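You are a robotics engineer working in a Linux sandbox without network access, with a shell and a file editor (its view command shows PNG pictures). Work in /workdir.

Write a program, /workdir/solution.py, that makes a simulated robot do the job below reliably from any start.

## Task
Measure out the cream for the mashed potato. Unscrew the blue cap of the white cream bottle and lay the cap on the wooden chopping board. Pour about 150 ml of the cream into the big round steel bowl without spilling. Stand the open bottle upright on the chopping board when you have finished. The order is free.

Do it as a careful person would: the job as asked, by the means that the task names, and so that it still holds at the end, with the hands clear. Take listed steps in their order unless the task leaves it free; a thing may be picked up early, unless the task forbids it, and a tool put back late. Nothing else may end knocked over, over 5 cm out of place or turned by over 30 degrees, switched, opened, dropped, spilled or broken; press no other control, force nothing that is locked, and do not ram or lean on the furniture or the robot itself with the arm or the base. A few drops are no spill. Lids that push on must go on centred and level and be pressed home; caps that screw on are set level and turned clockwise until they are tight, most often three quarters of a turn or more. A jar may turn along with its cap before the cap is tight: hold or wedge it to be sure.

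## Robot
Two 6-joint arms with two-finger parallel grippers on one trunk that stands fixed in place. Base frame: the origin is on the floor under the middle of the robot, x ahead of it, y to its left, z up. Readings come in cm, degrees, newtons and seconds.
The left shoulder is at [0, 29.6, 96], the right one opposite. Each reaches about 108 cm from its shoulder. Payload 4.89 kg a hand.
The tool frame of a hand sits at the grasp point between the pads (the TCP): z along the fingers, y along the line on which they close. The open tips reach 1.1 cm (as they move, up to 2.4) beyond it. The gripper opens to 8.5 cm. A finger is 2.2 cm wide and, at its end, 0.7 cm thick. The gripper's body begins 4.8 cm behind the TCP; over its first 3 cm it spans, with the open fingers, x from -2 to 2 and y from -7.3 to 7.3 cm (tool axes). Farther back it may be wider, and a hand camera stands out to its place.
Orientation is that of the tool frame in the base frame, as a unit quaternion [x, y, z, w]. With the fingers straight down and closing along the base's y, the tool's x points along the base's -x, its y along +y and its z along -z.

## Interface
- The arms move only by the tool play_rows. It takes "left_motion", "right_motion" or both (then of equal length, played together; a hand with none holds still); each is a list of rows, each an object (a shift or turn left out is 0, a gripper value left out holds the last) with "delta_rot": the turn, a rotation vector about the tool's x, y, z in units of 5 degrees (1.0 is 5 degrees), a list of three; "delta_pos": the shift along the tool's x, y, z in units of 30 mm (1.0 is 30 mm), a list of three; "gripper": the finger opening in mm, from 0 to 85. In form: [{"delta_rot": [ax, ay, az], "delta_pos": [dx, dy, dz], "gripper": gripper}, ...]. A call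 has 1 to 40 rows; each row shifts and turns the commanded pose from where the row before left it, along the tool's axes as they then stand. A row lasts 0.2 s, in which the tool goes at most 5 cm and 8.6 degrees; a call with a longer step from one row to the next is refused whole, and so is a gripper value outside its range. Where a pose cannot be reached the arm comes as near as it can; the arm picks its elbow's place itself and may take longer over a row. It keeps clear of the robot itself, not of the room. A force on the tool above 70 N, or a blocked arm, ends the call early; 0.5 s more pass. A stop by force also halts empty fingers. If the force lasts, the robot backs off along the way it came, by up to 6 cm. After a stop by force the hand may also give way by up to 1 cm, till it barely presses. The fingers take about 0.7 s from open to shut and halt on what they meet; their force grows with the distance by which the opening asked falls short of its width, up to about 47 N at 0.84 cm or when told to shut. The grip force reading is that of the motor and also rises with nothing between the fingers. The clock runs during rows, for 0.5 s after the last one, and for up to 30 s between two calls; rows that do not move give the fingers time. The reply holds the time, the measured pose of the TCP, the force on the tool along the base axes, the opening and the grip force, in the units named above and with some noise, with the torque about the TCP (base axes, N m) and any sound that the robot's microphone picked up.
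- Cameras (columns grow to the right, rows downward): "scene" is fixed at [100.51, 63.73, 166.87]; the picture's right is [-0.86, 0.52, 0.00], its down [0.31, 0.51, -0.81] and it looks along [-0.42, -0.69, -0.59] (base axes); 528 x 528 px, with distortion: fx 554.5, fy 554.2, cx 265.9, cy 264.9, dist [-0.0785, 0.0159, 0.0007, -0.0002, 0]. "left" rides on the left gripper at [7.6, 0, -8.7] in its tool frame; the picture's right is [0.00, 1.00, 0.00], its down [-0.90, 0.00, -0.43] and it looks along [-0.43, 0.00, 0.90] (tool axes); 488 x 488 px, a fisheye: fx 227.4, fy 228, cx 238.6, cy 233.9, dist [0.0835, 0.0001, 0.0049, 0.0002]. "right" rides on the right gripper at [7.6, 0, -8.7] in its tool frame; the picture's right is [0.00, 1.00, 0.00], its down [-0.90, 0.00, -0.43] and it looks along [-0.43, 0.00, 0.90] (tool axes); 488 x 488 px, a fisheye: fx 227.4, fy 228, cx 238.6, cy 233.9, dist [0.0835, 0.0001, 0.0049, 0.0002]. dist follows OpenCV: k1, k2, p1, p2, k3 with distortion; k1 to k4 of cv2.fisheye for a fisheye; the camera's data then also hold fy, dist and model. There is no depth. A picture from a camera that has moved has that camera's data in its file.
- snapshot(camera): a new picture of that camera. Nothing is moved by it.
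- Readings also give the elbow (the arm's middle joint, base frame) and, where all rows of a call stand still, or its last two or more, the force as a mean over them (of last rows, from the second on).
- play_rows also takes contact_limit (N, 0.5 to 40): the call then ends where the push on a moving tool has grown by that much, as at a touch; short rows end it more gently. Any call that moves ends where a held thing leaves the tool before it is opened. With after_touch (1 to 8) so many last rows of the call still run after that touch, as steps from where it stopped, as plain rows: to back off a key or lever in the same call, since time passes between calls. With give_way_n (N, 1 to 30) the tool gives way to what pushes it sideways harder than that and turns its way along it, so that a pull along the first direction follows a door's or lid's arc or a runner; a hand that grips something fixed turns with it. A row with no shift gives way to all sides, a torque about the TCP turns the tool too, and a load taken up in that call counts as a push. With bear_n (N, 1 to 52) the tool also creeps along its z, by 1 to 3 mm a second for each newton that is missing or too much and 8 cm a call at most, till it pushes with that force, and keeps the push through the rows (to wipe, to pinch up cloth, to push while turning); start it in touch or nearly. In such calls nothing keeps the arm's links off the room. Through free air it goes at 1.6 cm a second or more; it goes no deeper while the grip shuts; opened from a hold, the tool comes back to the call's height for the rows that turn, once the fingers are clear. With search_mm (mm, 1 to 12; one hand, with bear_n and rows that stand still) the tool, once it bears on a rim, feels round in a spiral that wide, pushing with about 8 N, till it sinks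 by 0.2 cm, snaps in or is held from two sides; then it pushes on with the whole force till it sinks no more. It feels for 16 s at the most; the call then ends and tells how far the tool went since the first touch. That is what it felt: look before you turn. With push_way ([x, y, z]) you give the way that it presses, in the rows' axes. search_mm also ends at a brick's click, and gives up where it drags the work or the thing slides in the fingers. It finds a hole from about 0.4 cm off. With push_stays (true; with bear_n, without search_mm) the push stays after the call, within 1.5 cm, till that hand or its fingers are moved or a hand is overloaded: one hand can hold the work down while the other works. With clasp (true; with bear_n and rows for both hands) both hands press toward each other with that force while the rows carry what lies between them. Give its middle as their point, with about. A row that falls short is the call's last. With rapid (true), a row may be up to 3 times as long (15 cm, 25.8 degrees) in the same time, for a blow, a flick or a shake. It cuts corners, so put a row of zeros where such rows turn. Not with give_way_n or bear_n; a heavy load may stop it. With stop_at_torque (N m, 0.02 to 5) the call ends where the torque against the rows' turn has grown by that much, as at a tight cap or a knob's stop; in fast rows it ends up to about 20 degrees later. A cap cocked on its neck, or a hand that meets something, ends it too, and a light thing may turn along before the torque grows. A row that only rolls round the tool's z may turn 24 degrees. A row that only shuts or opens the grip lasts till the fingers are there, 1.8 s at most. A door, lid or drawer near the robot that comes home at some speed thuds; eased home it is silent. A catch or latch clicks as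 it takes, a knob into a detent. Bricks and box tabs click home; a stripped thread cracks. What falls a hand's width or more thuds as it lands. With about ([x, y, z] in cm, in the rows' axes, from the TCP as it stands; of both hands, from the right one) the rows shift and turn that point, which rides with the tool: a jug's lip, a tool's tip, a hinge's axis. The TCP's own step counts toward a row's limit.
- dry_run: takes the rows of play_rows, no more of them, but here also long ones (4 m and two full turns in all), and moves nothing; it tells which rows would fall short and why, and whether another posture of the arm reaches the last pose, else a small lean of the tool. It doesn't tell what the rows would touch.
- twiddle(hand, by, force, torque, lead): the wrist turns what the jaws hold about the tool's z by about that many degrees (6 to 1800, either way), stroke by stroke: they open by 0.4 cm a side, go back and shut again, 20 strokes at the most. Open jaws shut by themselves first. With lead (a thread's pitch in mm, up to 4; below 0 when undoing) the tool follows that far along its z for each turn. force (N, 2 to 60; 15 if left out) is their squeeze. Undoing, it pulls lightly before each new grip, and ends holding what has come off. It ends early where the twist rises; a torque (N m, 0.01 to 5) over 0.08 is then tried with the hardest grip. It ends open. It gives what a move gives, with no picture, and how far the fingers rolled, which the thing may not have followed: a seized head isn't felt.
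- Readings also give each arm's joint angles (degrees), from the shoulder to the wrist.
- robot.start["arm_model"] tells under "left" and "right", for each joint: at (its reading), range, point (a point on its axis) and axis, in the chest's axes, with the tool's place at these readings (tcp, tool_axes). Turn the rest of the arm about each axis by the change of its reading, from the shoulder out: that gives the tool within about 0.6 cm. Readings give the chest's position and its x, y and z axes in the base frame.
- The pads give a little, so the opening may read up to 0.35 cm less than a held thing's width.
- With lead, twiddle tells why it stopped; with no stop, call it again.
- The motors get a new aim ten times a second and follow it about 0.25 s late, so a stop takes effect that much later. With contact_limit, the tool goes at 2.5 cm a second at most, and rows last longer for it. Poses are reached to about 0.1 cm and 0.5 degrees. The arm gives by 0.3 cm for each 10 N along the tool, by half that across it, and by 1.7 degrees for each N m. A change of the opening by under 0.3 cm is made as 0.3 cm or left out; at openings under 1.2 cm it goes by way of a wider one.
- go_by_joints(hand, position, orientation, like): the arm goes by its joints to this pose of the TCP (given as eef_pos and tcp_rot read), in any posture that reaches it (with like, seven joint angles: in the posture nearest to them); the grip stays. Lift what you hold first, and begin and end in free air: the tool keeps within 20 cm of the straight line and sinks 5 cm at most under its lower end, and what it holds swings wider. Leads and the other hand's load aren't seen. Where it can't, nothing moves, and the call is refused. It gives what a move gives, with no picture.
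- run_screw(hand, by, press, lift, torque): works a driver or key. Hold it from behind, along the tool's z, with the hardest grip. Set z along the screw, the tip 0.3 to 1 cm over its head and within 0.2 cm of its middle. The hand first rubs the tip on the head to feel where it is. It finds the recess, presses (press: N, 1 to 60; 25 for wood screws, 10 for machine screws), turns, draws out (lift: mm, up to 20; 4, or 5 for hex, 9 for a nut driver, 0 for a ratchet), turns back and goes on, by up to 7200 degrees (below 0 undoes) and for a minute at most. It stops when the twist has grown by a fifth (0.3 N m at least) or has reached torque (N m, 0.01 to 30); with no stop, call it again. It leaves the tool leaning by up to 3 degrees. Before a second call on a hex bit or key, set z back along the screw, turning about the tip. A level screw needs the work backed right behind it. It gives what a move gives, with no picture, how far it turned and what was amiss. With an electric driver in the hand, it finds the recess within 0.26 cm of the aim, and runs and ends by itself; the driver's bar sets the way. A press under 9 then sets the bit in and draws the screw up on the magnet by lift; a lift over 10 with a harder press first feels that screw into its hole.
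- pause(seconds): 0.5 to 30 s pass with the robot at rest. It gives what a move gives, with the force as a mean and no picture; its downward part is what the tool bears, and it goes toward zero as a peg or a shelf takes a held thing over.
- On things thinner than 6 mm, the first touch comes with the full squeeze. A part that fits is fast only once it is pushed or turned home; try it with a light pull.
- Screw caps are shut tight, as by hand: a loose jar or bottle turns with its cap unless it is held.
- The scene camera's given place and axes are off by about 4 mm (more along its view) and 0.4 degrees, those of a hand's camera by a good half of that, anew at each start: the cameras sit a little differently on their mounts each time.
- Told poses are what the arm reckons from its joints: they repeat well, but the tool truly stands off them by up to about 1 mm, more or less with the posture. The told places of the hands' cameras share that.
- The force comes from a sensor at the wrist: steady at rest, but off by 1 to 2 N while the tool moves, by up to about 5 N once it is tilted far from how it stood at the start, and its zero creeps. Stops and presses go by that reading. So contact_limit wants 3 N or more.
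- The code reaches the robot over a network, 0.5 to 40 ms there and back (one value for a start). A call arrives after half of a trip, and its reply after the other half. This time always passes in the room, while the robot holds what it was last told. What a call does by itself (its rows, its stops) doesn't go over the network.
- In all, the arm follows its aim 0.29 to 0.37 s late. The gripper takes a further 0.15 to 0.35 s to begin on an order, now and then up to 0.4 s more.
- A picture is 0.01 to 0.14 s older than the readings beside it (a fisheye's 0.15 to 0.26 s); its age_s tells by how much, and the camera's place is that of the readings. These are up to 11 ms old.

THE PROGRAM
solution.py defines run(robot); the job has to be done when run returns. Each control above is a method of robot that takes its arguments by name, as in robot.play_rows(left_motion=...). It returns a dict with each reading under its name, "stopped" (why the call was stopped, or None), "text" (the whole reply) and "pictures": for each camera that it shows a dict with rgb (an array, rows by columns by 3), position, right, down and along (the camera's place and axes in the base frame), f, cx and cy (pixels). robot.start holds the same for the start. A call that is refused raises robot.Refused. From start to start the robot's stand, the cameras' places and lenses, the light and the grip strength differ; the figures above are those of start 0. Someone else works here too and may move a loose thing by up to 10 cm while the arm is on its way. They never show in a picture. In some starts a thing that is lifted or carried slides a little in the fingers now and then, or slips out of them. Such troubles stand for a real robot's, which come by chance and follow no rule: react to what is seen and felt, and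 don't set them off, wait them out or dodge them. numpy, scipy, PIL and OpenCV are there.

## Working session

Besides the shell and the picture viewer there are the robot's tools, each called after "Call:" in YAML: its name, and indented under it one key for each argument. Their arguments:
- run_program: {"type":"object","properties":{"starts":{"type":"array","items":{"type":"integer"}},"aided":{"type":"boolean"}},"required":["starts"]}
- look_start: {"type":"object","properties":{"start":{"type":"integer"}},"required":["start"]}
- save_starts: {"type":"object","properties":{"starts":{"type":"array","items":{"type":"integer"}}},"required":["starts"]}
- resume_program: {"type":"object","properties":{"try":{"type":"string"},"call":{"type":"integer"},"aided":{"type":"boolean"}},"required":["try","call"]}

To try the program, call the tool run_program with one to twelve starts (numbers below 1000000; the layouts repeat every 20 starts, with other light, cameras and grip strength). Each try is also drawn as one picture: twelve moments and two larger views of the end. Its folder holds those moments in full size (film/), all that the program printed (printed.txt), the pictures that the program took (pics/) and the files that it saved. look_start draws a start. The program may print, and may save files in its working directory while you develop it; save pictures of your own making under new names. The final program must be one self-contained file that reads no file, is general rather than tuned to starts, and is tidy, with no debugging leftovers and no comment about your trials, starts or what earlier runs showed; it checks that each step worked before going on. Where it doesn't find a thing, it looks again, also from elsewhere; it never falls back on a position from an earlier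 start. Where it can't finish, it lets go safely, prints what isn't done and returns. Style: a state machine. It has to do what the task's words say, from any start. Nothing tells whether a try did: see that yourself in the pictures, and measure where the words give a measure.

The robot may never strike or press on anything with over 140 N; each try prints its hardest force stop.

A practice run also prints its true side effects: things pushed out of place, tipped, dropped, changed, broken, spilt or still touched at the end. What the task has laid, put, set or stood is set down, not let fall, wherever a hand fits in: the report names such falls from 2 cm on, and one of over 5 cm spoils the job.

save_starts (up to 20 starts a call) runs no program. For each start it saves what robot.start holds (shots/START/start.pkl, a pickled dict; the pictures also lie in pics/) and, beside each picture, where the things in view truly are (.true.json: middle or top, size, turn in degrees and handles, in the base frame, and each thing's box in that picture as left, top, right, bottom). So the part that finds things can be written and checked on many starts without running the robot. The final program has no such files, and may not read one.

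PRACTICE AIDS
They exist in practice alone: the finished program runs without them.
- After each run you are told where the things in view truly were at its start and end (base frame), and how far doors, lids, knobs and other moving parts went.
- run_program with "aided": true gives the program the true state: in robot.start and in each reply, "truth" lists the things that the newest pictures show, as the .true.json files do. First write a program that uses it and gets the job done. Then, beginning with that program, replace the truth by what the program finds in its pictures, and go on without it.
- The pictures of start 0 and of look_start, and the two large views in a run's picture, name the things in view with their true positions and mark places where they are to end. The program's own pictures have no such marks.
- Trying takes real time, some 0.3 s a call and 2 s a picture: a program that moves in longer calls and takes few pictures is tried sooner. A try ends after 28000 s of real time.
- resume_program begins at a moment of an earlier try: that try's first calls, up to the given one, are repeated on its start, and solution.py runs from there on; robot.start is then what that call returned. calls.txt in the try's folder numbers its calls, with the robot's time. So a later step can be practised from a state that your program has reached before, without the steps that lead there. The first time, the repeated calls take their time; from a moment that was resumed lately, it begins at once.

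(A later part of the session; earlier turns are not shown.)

View /workdir/runs/007_start17/film.png

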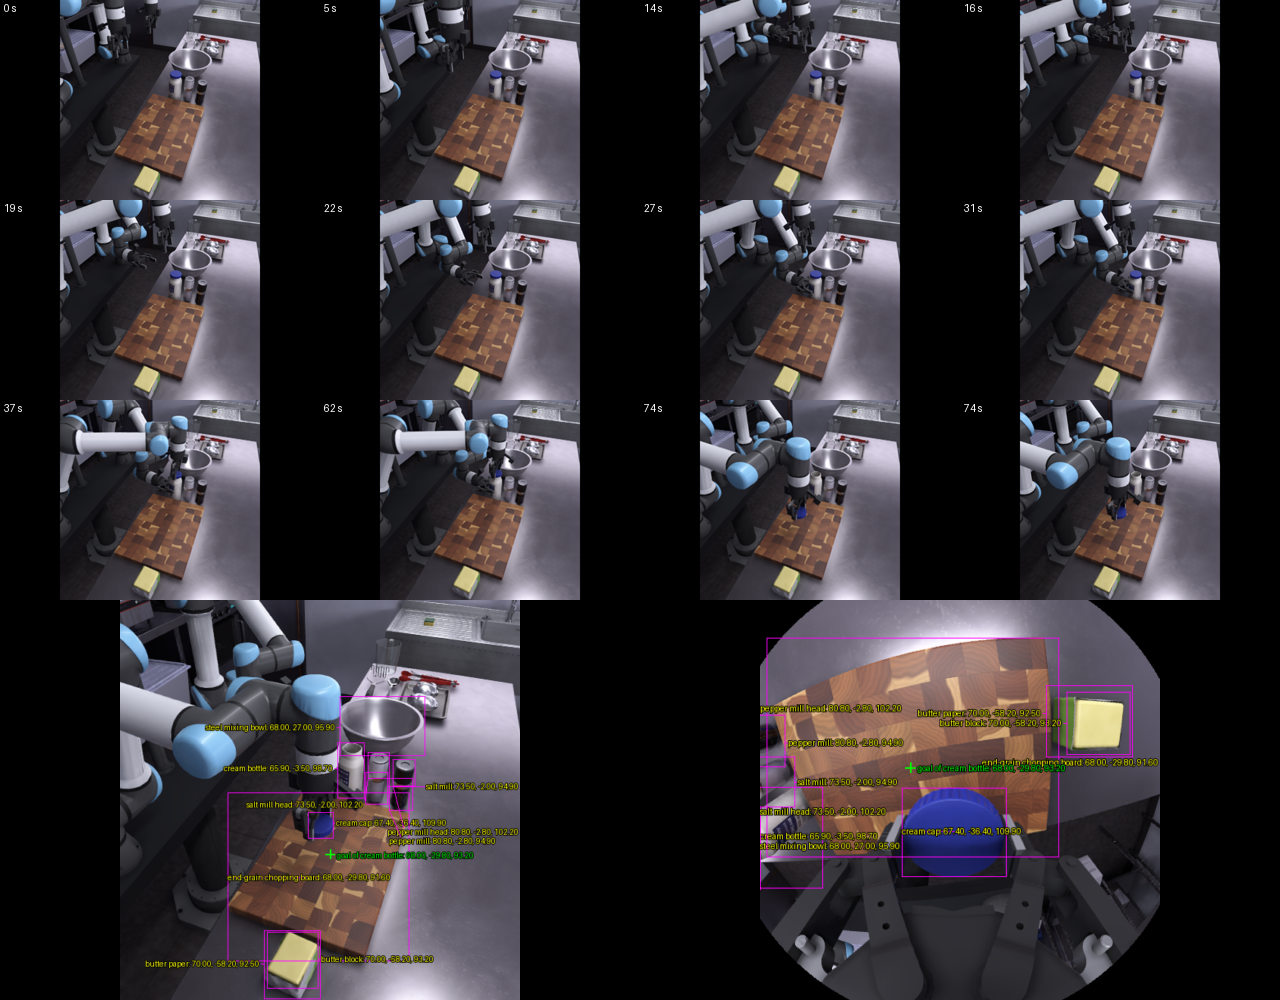

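```bash
cd /workdir && cat dev/job.py
```

```text
# ---- moving

OPEN, SHUT = 85, 0
TIP_REACH = 1.8         # of the finger tips beyond the TCP while they hold the cap
# Discs (x, y, z in the tool frame, radius) that cover a hand and its way in, seen from above.
SIDE_DISCS = np.array([(0, y, z, 1.2) for y in (-4.5, 4.5) for z in (0.5, -2)]
                      + [(0, y, z, 2.3) for y in (-5, 5) for z in range(-5, -24, -3)]
                      + [(0, 0, z, 6) for z in range(-14, -40, -4)], float)
DOWN_DISCS = np.array([(0, -5.3, 0, 2), (0, 5.3, 0, 2), (0, 0, 0, 4.5), (7.6, 0, 0, 2.5)], float)


class Trouble(Exception):
    """The job can't be carried on."""


class Slip(Exception):
    """A held thing has left the fingers."""


def side_axes(azimuth, pitch=0.0):
    """The tool's axes (columns) when it points along this azimuth, pitched down, with its camera on top."""
    a, p = np.radians([azimuth, pitch])
    along = np.array([np.cos(a) * np.cos(p), np.sin(a) * np.cos(p), -np.sin(p)])
    closing = np.array([np.sin(a), -np.cos(a), 0.0])
    return np.c_[np.cross(closing, along), closing, along]


def down_axes(yaw=0.0, lean=0.0):
    """The tool's axes when it points down, leaning ahead, with its camera toward the robot at yaw 0."""
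    return side_axes(180 + yaw, 90 + lean)


def at_height(point, height):
    return np.array([point[0], point[1], height])


def level_distance(a, b):
    return np.linalg.norm((a - b)[..., :2], axis=-1)


def clearance(tcp, axes, discs, obstacles):
    """The least gap between a hand's discs and upright round obstacles (middle, radius)."""
    points = tcp + discs[:, :3] @ axes.T
    return min((level_distance(points, middle) - discs[:, 3] - radius).min() for middle, radius in obstacles)


class Arms:
    """The robot's two hands and its cameras. A pose is (TCP, axes); a path is a list of poses."""

    def __init__(self, robot):
        self.robot = robot
        self.reading = robot.start
        self.carrying = set()
        self.unsettled = set()
        self.mount_errors = {"left": [], "right": []}
        for hand in self.mount_errors:
            self.view(hand, robot.start["pictures"][hand])

    def call(self, name, **arguments):
        self.reading = getattr(self.robot, name)(**arguments)
        return self.reading["stopped"]

    def pose(self, hand):
        return (np.array(self.reading[hand + "_eef_pos"]),
                Rotation.from_quat(self.reading[hand + "_tcp_rot"]).as_matrix())

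    def width(self, hand):
        return self.reading[hand + "_width"]

    def holds(self, hand):
        return 4.0 < self.width(hand) < 8.0 and self.reading[hand + "_finger_force"] > 8

    def rows(self, hand, path, step, turn):
        """Rows that ease from pose to pose, by at most `step` cm and `turn` degrees each."""
        tcp, axes = self.pose(hand)
        rows = []
        for goal, goal_axes in path:
            shift = goal - tcp
            rotation = Rotation.from_matrix(axes.T @ goal_axes).as_rotvec(degrees=True)
            count = max(1, int(np.ceil(1.5 * max(np.linalg.norm(shift) / step, np.linalg.norm(rotation) / turn))))
            time = np.linspace(0, 1, count + 1)
            for share in np.diff(time ** 2 * (3 - 2 * time)):
                rows.append({"delta_pos": (share * shift @ axes / 3).tolist(),
                             "delta_rot": (share * rotation / 5).tolist()})
                axes = axes @ Rotation.from_rotvec(share * rotation, degrees=True).as_matrix()
            tcp = goal
        return rows

    def move(self, hand, path, step=4.8, turn=8.4, **options):
        """Follow a path; returns why the hand was stopped on it, or None."""
        rows = self.rows(hand, path, step, turn)
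        self.unsettled.add(hand)
        stopped = None
        while rows and not stopped:
            stopped = self.call("play_rows", **{hand + "_motion": rows[:40]}, **options)
            rows = rows[40:]
        if stopped and hand in self.carrying:
            self.pause(0.5)
        if hand in self.carrying and not self.holds(hand):
            self.carrying.discard(hand)
            raise Slip(f"the {hand} hand has lost what it held")
        return stopped

    def go(self, hand, path, within=1.5, **pace):
        """Follow a path through free air to its end."""
        stopped = self.move(hand, path, **pace)
        if stopped and hand in self.carrying:
            raise Slip(f"the {hand} hand was stopped with its load: {stopped}")
        if stopped or np.linalg.norm(self.pose(hand)[0] - path[-1][0]) > within:
            raise Trouble(f"the {hand} hand did not arrive: {stopped or 'out of reach'}")

    def reaches(self, hand, path):
        reply = self.robot.dry_run(**{hand + "_motion": self.rows(hand, path, 20, 30)})
        return hand + " hand would fall short" not in reply

    def touch_down(self, hand, expected):
        """Lower the hand gently till it bears on something; `expected` is the TCP's likely height then."""
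        for _ in range(3):
            tcp, axes = self.pose(hand)
            if not self.move(hand, [(at_height(tcp, expected - 4.5), axes)], step=0.6, contact_limit=4):
                raise Trouble(f"the {hand} hand found nothing under it")
            if self.pose(hand)[0][2] < expected + 1.0:
                break

    def grasp(self, hand):
        self.call("play_rows", **{hand + "_motion": [{"gripper": SHUT}]})
        if self.holds(hand):
            self.carrying.add(hand)
        return self.holds(hand)

    def release(self, hand):
        self.carrying.discard(hand)
        for _ in range(2):
            if self.width(hand) < 8.3:
                self.call("play_rows", **{hand + "_motion": [{"gripper": OPEN}]})

    def pause(self, seconds):
        self.call("pause", seconds=seconds)
        self.unsettled.clear()

    def look(self, *cameras):
        if self.unsettled.intersection(cameras):
            self.pause(0.5)
        return [self.view(name, self.robot.snapshot(camera=name)["pictures"][name]) for name in cameras]

    def view(self, camera, picture):
        """A picture as a view; a hand camera's place is put right by the sight of its own open fingers."""
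        view = View(picture)
        if camera in self.mount_errors:
            tcp, axes = self.pose(camera)
            errors = self.mount_errors[camera]
            if len(errors) < 5 and self.width(camera) > 8.4:
                error, score = mount_error(view, tcp, axes)
                if score > 0.4:
                    errors.append(error)
            if errors:
                view.position += axes @ np.median(errors, axis=0)
        return view


# ---- the job

TARGET = 150.0          # ml
TOLERANCE = 9.0         # ml short of the target that need no topping up
AFTERFLOW = 24.0        # ml that still land after the picture on which the bottle is tipped back
HEAPING = 0.45          # cm by which a pool that is being poured into is narrower than at rest
ML_PER_DEGREE = 14.0
FIRST_TILT, LAST_TILT = 50.0, 100.0
GRIP_HEIGHT = 7.5       # of the left fingers over the bottle's foot
SLIDE_LIMIT = 1.5       # cm that the bottle may slide before it is taken anew
POUR_AZIMUTH, WATCH_AZIMUTH = -10.0, 75.0
LEFT_SHOULDER = np.array([0.0, 29.6, 96.0])
LEFT_LOOKOUT = (np.array([40.0, 14.0, 128.0]), down_axes())
# The left hand level, its wrist turned over so that the camera rides on top.
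LEFT_READY = (np.array([48.0, 8.0, 122.0]), side_axes(-15))
LEFT_READY_JOINTS = [27, 10, 0, 90, 80, -90, 0]
RIGHT_LOOKOUTS = [(np.array(place, float), down_axes(0, lean))
                  for place, lean in (((58, -34, 130), 0), ((66, -20, 132), 10), ((50, -50, 126), 15))]
MOST_VISITS = 6         # to any one state


class Job:
    """A state machine: each state is a method that returns the next one."""

    def __init__(self, robot):
        self.robot = robot
        self.arms = Arms(robot)
        self.counter = None         # the height of the work top
        self.rim = None             # the middle of the bowl's rim
        self.board = None           # the middle of the board's top and the way of its length
        self.mills = []
        self.foot = None            # where the bottle last stood
        self.hold = None            # the bottle's foot in the left tool's frame
        self.lifted = False
        self.tilt = 0.0
        self.steepest = FIRST_TILT
        self.millilitres = 0.0
        self.capped = True
        self.poured = False
        self.cap_laid = False
        self.bottle_stood = False

    def run(self):
        visits = Counter()
        state = self.survey
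        try:
            while state is not None:
                visits[state.__name__] += state != self.plan
                if visits[state.__name__] > MOST_VISITS:
                    raise Trouble(f"the step '{state.__name__}' keeps failing")
                try:
                    state = state()
                except Slip as slip:
                    print(slip)
                    state = self.plan
        except (Trouble, self.robot.Refused) as trouble:
            print("Giving up:", trouble)
            self.let_go()
        self.report()

    def report(self):
        steps = {"unscrew the cap": not self.capped, "lay the cap on the board": self.cap_laid,
                 "pour about 150 ml": abs(self.millilitres - TARGET) < 0.2 * TARGET,
                 "stand the open bottle on the board": self.bottle_stood and not self.capped}
        missing = [step for step, done in steps.items() if not done]
        print("Not done: " + "; ".join(missing) + "." if missing else "All done.",
              f"The bowl holds about {self.millilitres:.0f} ml.")

    # -- finding things

    def search(self, name, spot, views=None):
        """What `spot` finds in the pictures; while it finds nothing, the right hand looks from elsewhere."""
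        found = spot(views or self.arms.look("right", "scene"))
        for lookout in RIGHT_LOOKOUTS:
            if found is None:
                self.withdraw_right(lookout)
                found = spot(self.arms.look("right", "left", "scene"))
        if found is None:
            raise Trouble(f"{name} is not to be seen")
        return found

    def spot_cap(self, views):
        low, high = (70, 130) if self.counter is None else (self.counter - 3, self.counter + 40)
        return locate_cap(views, lambda top: 35 < top[0] < 110 and abs(top[1]) < 75 and low < top[2] < high, self.foot)

    def spot_bowl(self, views):
        """The best ring in any view; a fainter one will do where the bowl was last seen."""
        rings = [find_bowl(view, self.foot, 70, self.counter) for view in views]
        rings = [(score + 0.15 * (self.rim is not None and level_distance(rim, self.rim) < 3), rim)
                 for rim, score in rings]
        score, rim = max(rings, key=lambda ring: ring[0])
        return rim if score > 0.45 else None

    def spot_board(self, views):
        *board, score = max((find_board(view, self.foot, 45, self.counter) for view in views),
                            key=lambda found: found[2])
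        return board if score > 0.55 else None

    def spot_bottle(self, views):
        """The foot of the standing bottle: by its cap, or by its outline in the left hand's picture."""
        if self.capped:
            top = self.spot_cap(views)
            return None if top is None else top - CAPPED_HEIGHT * UP
        for reach in (2.5, 12.0):
            foot, score = fit_bottle(self.arms.look("left")[0], self.foot, np.eye(3), (reach, reach, 0.5))
            if score > 0.5:
                return foot
        return None

    def on_board(self, point, margin=0.0):
        middle, along = self.board
        offset = point - middle
        return (abs(offset @ along) < BOARD_LENGTH / 2 - margin
                and abs(offset @ np.cross(along, UP)) < BOARD_WIDTH / 2 - margin)

    def board_spots(self, *offsets):
        middle, along = self.board
        along = along if along[1] > 0 else -along
        return [middle + left * along + ahead * np.cross(along, UP) for left, ahead in offsets]

    def obstacles(self):
        return [(self.rim, BOWL_RADIUS)] + [(mill, MILL_RADIUS) for mill in self.mills]

    def side_approach(self, foot):
        """The left tool's axes for a bottle at `foot`: about in line with the shoulder, clear of other things."""
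        way = foot - LEFT_SHOULDER
        natural = np.degrees(np.arctan2(way[1], way[0])) + 10
        azimuth = max(natural + np.arange(-10, 41, 5), key=lambda angle: -0.02 * abs(angle - natural)
                      + min(1.5, clearance(foot, side_axes(angle), SIDE_DISCS, self.obstacles())))
        return side_axes(azimuth)

    # -- small deeds

    def withdraw_right(self, lookout=RIGHT_LOOKOUTS[0]):
        """Draw the right hand back along its fingers, and on to a lookout with its wrist unwound."""
        tcp, axes = self.arms.pose("right")
        if self.counter is not None and tcp[2] < self.counter + 28:
            self.arms.go("right", [(tcp + (self.counter + 28 - tcp[2]) / axes[2, 2] * axes[:, 2], axes)], within=5)
        self.arms.go("right", self.unwinding(lookout), within=5)

    def unwinding(self, pose):
        """A path for the right hand to a pose with the fingers down that undoes the wrist's turns."""
        joints = self.arms.reading["right_joint angles"]
        yaw = joints[0] - joints[-1]
        if abs(yaw) < 140:
            return [pose]
        return [((self.arms.pose("right")[0] + pose[0]) / 2, down_axes(yaw / 2)), pose]

    def look_down_on(self, top):
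        self.arms.go("right", self.unwinding((top + [-4, -4, 17], down_axes(0, 10))), within=8)

    def carry_height(self):
        """The left TCP's height at which the bottle passes over the bowl and the mills."""
        return self.counter + MILL_HEIGHT + 2 - self.hold[0]

    def bottle_slid(self):
        """See where the upright bottle now hangs in the fingers; True if it has slid too far."""
        view = self.arms.look("left")[0]
        tcp, axes = self.arms.pose("left")
        if self.capped:
            top = self.spot_cap([view])
            if top is not None:
                self.hold[0] = top[2] - CAPPED_HEIGHT - tcp[2]
        else:
            foot, score = fit_bottle(view, tcp + axes @ self.hold - 2 * UP, axes.T, (4.0, 0.3, 1.0))
            if score > 0.5:
                self.hold = (foot - tcp) @ axes
        return -self.hold[0] > GRIP_HEIGHT + SLIDE_LIMIT

    def set_bottle_down(self, foot, axes):
        """Stand the upright bottle on `foot` by touch, let go and draw the hand back."""
        arms = self.arms
        goal = foot - axes @ self.hold
        height = arms.pose("left")[0][2]
        arms.go("left", [(at_height(goal, height), axes), (at_height(goal, min(height, goal[2] + 3)), axes)],
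                step=3, turn=5)
        arms.touch_down("left", goal[2])
        tcp, axes = arms.pose("left")
        self.foot, self.lifted = tcp + axes @ self.hold, False
        arms.release("left")
< truncated lines 344-354 >
...tcp + 16 * way
        if (past - self.foot) @ way < 14 or not self.on_board(past, CAP_RADIUS):
            past = spot
        path = [at_height(tcp, high), at_height(past, high), at_height(past, low), at_height(spot, low)]
        arms.go("right", [(point, axes) for point in path], step=3.5)
        arms.touch_down("right", spot[2] + TIP_REACH)
        arms.release("right")

    def pour_pose(self, tilt):
        """The left hand's pose that keeps the bottle's lip near the bowl's middle at this tilt."""
        upright = side_axes(POUR_AZIMUTH)
        axes = upright @ Rotation.from_euler("z", tilt, degrees=True).as_matrix()
        lip = axes @ (self.hold + [BOTTLE_HEIGHT, NECK_RADIUS, 0])
        hang = -(axes @ (self.hold + [0, BOTTLE_RADIUS, 0]))[2]
        return at_height(self.rim - 2.5 * upright[:, 1] - lip, self.counter + BOWL_HEIGHT + max(hang + 3, 9.7)), axes

    def tilt_to(self, tilt, turn=6.0):
        legs = max(1, int(np.ceil(abs(tilt - self.tilt) / 30)))
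        path = [self.pour_pose(angle) for angle in np.linspace(self.tilt, tilt, legs + 1)[1:]]
        self.tilt = tilt
        self.arms.go("left", path, step=3, turn=turn)

    def stop_flow(self):
        self.steepest = max(self.steepest, self.tilt)
        self.tilt_to(self.tilt - 16, turn=8.4)

    def gauge(self, heaping=0.0):
        """The ml in the bowl from the width of the pool in the right hand's picture; None if the bowl has moved."""
        view = self.arms.look("right")[0]
        if fit_rim(view, self.rim) is None:
            return None
        radius, score = fit_pool(view, self.rim)
        return float(np.interp(radius + heaping, POOL_RADII, POOL_VOLUMES)) if score > 0.3 else 0.0

    def cap_on_bottle(self):
        return cap_share(self.arms.look("left")[0], self.foot + CAPPED_HEIGHT * UP) > 0.2

    def let_go(self):
        """Set down whatever is held and draw the hands clear, as far as that goes."""
        arms = self.arms

        def free_right():
            if arms.holds("right"):
                self.set_cap_down()
            arms.release("right")
            self.withdraw_right()

        def free_left():
            if arms.holds("left") and self.lifted:
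                if self.tilt:
                    self.tilt_to(0)
                self.set_bottle_down(self.foot, self.side_approach(self.foot))
            arms.release("left")
            if self.hold is not None:
                self.clear_left()

        for deed in (free_right, free_left):
            try:
                deed()
            except (Trouble, Slip, self.robot.Refused) as trouble:
                print("Could not let go:", trouble)

    def clear_left(self):
        """Back the open left hand away from the bottle and raise it."""
        tcp, axes = self.arms.pose("left")
        back = tcp - max(0.0, 13 - (self.foot - tcp) @ axes[:, 2]) * axes[:, 2]
        self.arms.go("left", [(back, axes), (at_height(back, max(back[2], self.counter + 22)), axes)], within=5)

    # -- states

    def survey(self):
        """Find the bottle, the bowl and the board, and bring the left hand level."""
        arms = self.arms
        for hand, lookout in (("right", RIGHT_LOOKOUTS[0]), ("left", LEFT_LOOKOUT)):
            arms.release(hand)
            arms.go(hand, [lookout], within=5)
        views = arms.look("right", "left", "scene")
        self.look_down_on(self.search("the bottle's blue cap", self.spot_cap, views))
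        self.foot = self.search("the bottle", self.spot_bottle)
        self.counter = self.foot[2]
        self.rim = self.search("the steel bowl", self.spot_bowl, views)
        self.board = self.search("the chopping board", self.spot_board, views)
        arms.call("go_by_joints", hand="left", position=LEFT_READY[0].tolist(), like=LEFT_READY_JOINTS,
                  orientation=Rotation.from_matrix(LEFT_READY[1]).as_quat().tolist())
        if np.linalg.norm(arms.pose("left")[0] - LEFT_READY[0]) > 3:
            raise Trouble("the left hand did not come level")
        return self.plan

    def plan(self):
        """Choose the next state from what is held and what is done."""
        if "right" in self.arms.carrying:
            return self.lay_cap
        if "left" not in self.arms.carrying:
            if self.lifted:
                return self.recover_bottle
            return self.check if self.poured and self.bottle_stood else self.take_bottle
        if self.capped and not self.lifted:
            return self.unscrew
        if self.arms.width("right") < 8.3:
            self.arms.release("right")
        if not self.lifted:
            return self.lift_bottle
        return self.stand_bottle if self.poured or self.capped else self.aim

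    def take_bottle(self):
        """Bring the left hand round the bottle, looking again at each stage of the way in, and grip it."""
        arms = self.arms
        self.bottle_stood = False
        if self.capped:
            self.look_down_on(self.foot + CAPPED_HEIGHT * UP)
        views = arms.look("right", "scene")
        self.rim = self.search("the steel bowl", self.spot_bowl, views)
        self.mills = [mill for view in views for mill in find_mills(view, self.foot, self.counter)]
        axes = self.side_approach(self.foot)
        stages = [(13, 0), (7, 0), (0, 0)]
        if arms.pose("left")[0][2] > self.foot[2] + 15:
            stages.insert(0, (18, 10))
        for back, up in stages:
            arms.go("left", [(self.foot + (GRIP_HEIGHT + up) * UP - back * axes[:, 2], axes)], step=3.5, within=1 + up)
            views = arms.look("right", "left", "scene") if self.capped else arms.look("left")
            aimed, self.foot = self.foot, self.search("the bottle", self.spot_bottle, views)
            if level_distance(self.foot, aimed) > 1.5 + back / 7:
                self.clear_left()
                return self.take_bottle
        if level_distance(self.foot, aimed) > 0.4:
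            arms.go("left", [(self.foot + GRIP_HEIGHT * UP, axes)])
        if not self.on_board(self.foot):
            self.counter = self.foot[2]
        tcp, axes = arms.pose("left")
        self.hold = (self.foot - tcp) @ axes * [1, 0, 1]
        if not arms.grasp("left") or arms.width("left") < 2 * BOTTLE_RADIUS - 0.6:
            arms.release("left")
            self.clear_left()
        return self.plan

    def unscrew(self):
        """Turn the cap off with the right hand while the left holds the bottle, and lift it clear."""
        arms = self.arms
        arms.release("right")
        top = self.foot + CAPPED_HEIGHT * UP
        self.look_down_on(top)
        if not self.cap_on_bottle():
            self.capped = False
            return self.plan
        if not arms.reaches("right", [(top + 6 * UP, down_axes())]):
            return self.lift_bottle
        self.board = self.search("the chopping board", self.spot_board)
        arms.go("right", [(top + 6 * UP, down_axes())])
        seen = locate_cap(arms.look("right", "left"), lambda point: np.linalg.norm(point - top) < 3)
        if seen is None:
            return self.unscrew
        arms.go("right", [(seen + 3 * UP, down_axes())])
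        if not arms.move("right", [(seen - 0.2 * UP, down_axes())], step=0.8, contact_limit=6):
            for force in (40, 60):
                if not arms.holds("right"):
                    arms.call("twiddle", hand="right", by=-720, force=force, torque=2.5, lead=-3)
        tcp, axes = arms.pose("right")
        clear = [(at_height(tcp, seen[2] + TIP_REACH + 1.2), axes)]
        if arms.holds("right") and not arms.move("right", clear, step=0.7, contact_limit=10) and arms.holds("right"):
            arms.carrying.add("right")
            self.capped = False
        else:
            arms.release("right")
            arms.go("right", [(at_height(tcp, seen[2] + 6), axes)])
        return self.plan

    def lay_cap(self):
        """Lay the held cap on the board."""
        self.set_cap_down()
        self.withdraw_right()
        cap = self.spot_cap(self.arms.look("right", "scene"))
        self.cap_laid = cap is not None and self.on_board(cap, CAP_RADIUS)
        return self.plan

    def lift_bottle(self):
        """Raise the bottle in two stages; if it slides in the fingers, stand it back to take it anew."""
        arms = self.arms
        self.withdraw_right()
        if not self.capped and self.cap_on_bottle():
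            self.capped = True
            return self.plan
        tcp, axes = arms.pose("left")
        self.lifted = True
        for goal in (tcp + 2.5 * UP, at_height(tcp - 3 * axes[:, 2], self.carry_height())):
            arms.go("left", [(goal, axes)], step=2)
            if self.bottle_slid():
                self.set_bottle_down(self.foot, axes)
                break
        return self.plan

    def recover_bottle(self):
        """The bottle has left the fingers: open them and back off, to look for it where it came down."""
        arms = self.arms
        if self.tilt:
            raise Trouble("the bottle fell while it was tilted")
        below = arms.pose("left")[0]
        self.foot = at_height(below, self.counter + BOARD_HEIGHT * self.on_board(below))
        self.lifted = False
        arms.release("left")
        self.clear_left()
        return self.take_bottle

    def aim(self):
        """Bring the upright bottle over the bowl, and the right hand's camera to where it sees into it."""
        arms = self.arms
        if self.tilt:
            self.tilt_to(0)
        self.withdraw_right()
        self.rim = self.search("the steel bowl", self.spot_bowl)
        tcp, axes = self.pour_pose(0)
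        arms.go("left", [(at_height(tcp, self.carry_height()), axes)], step=3, turn=5)
        if self.bottle_slid() and -self.hold[0] > GRIP_HEIGHT + 2 * SLIDE_LIMIT:
            arms.go("left", [(at_height(tcp, self.carry_height()), axes)], step=2)
            self.set_bottle_down(self.foot, self.side_approach(self.foot))
            return self.plan
        way = side_axes(WATCH_AZIMUTH)[:, 2]
        arms.go("right", [(self.rim - 30 * way + 17 * UP, side_axes(WATCH_AZIMUTH, 60)),
                          (self.rim - 11 * way + 10.5 * UP, side_axes(WATCH_AZIMUTH, 45))], within=10)
        view = arms.look("right")[0]
        rim = fit_rim(view, find_bowl(view, self.rim, 12, self.counter)[0])
        if rim is None or np.linalg.norm(rim - self.rim) > 4:
            return self.aim
        self.rim = rim
        return self.measure if self.millilitres else self.pour

    def pour(self):
        """Tip the bottle in steps that shrink as the pool nears its mark, then tip it back to stop the flow."""
        self.tilt_to(max(FIRST_TILT, self.steepest - 4))
        while True:
            level = self.gauge(HEAPING)
            self.millilitres = level or self.millilitres
            if level is None or level >= TARGET - AFTERFLOW or self.tilt >= LAST_TILT:
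                break
            step = np.clip(0.2 * (TARGET - level) / ML_PER_DEGREE, 0.6, 2.0) if level else 2.5
            self.tilt_to(self.tilt + step)
        self.stop_flow()
        return self.aim if level is None else self.measure

    def top_up(self):
        """Add a dash, by a short dip a little past the steepest tilt so far."""
        self.tilt_to(self.steepest + 0.3 + 0.5 * (TARGET - self.millilitres) / ML_PER_DEGREE)
        self.arms.pause(0.6)
        self.stop_flow()
        return self.measure

    def measure(self):
        """Gauge the pool at rest; pour on if it is short."""
        levels = []
        for seconds in (1.5, 0.5, 0.5):
            self.arms.pause(seconds)
            levels.append(self.gauge())
        if None in levels:
            return self.aim
        self.millilitres = float(np.median(levels))
        short = TARGET - self.millilitres
        if short > TOLERANCE and self.steepest < LAST_TILT:
            return self.pour if short > 3 * AFTERFLOW else self.top_up
        self.poured = True
        return self.plan

    def stand_bottle(self):
        """Stand the bottle on a free spot of the board."""
        arms = self.arms
        if self.tilt:
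            self.tilt_to(0)
        self.withdraw_right()
        self.bottle_slid()
        tcp, axes = arms.pose("left")
        arms.go("left", [(at_height(tcp, self.carry_height()), axes)], step=2)
        views = arms.look("right", "scene")
        self.board = self.search("the chopping board", self.spot_board, views)
        cap = None if self.capped else self.spot_cap(views)
        arms.go("right", [RIGHT_LOOKOUTS[-1]], within=5)
        for spot in self.board_spots((8, -3), (12, -7), (12, 3), (2, -7), (0, 3)):
            axes = self.side_approach(spot)
            goal = spot - axes @ self.hold
            path = [(at_height(goal, self.carry_height()), axes), (goal, axes)]
            if (cap is None or level_distance(cap, spot) > 9) and arms.reaches("left", path):
                arms.go("left", path[:1], step=3, turn=5)
                self.bottle_slid()
                self.set_bottle_down(spot, axes)
                self.bottle_stood = True
                return self.plan
        raise Trouble("no free spot of the board is in reach")

    def check(self):
        """See that bottle and cap are on the board; else go back for them."""
        self.bottle_stood = False
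        self.foot = self.search("the standing bottle", self.spot_bottle)
        self.clear_left()
        self.withdraw_right()
        views = self.arms.look("right", "scene")
        self.board = self.search("the chopping board", self.spot_board, views)
        self.bottle_stood = self.on_board(self.foot, BOTTLE_RADIUS)
        if not self.bottle_stood:
            return self.plan
        self.cap_laid = self.on_board(self.search("the cap", self.spot_cap, views), CAP_RADIUS)
        return None if self.cap_laid else self.fetch_cap

    def fetch_cap(self):
        """Pick the cap up from where it fell."""
        arms = self.arms
        arms.release("right")
        self.look_down_on(at_height(self.search("the cap", self.spot_cap), self.counter + 12))
        cap = self.search("the cap", self.spot_cap)
        obstacles = self.obstacles() + [(self.foot, BOTTLE_RADIUS)]
        gap, axes = max(((min(2.0, clearance(cap, down_axes(yaw), DOWN_DISCS, obstacles)) - 0.002 * abs(yaw),
                          down_axes(yaw)) for yaw in range(-90, 91, 15)), key=lambda choice: choice[0])
        if gap < 0:
            raise Trouble("the cap lies where the hand doesn't fit")
        arms.go("right", [(at_height(cap, self.counter + 24), axes), (cap + 7 * UP, axes)])
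        cap = self.search("the cap", self.spot_cap, arms.look("right"))
        arms.go("right", [(cap + 3 * UP, axes)])
        arms.touch_down("right", cap[2] - 0.3)
        arms.go("right", [(arms.pose("right")[0] + 0.9 * UP, axes)])
        if not arms.grasp("right"):
            arms.release("right")
            self.withdraw_right()
        return self.plan


def run(robot):
    Job(robot).run()
```

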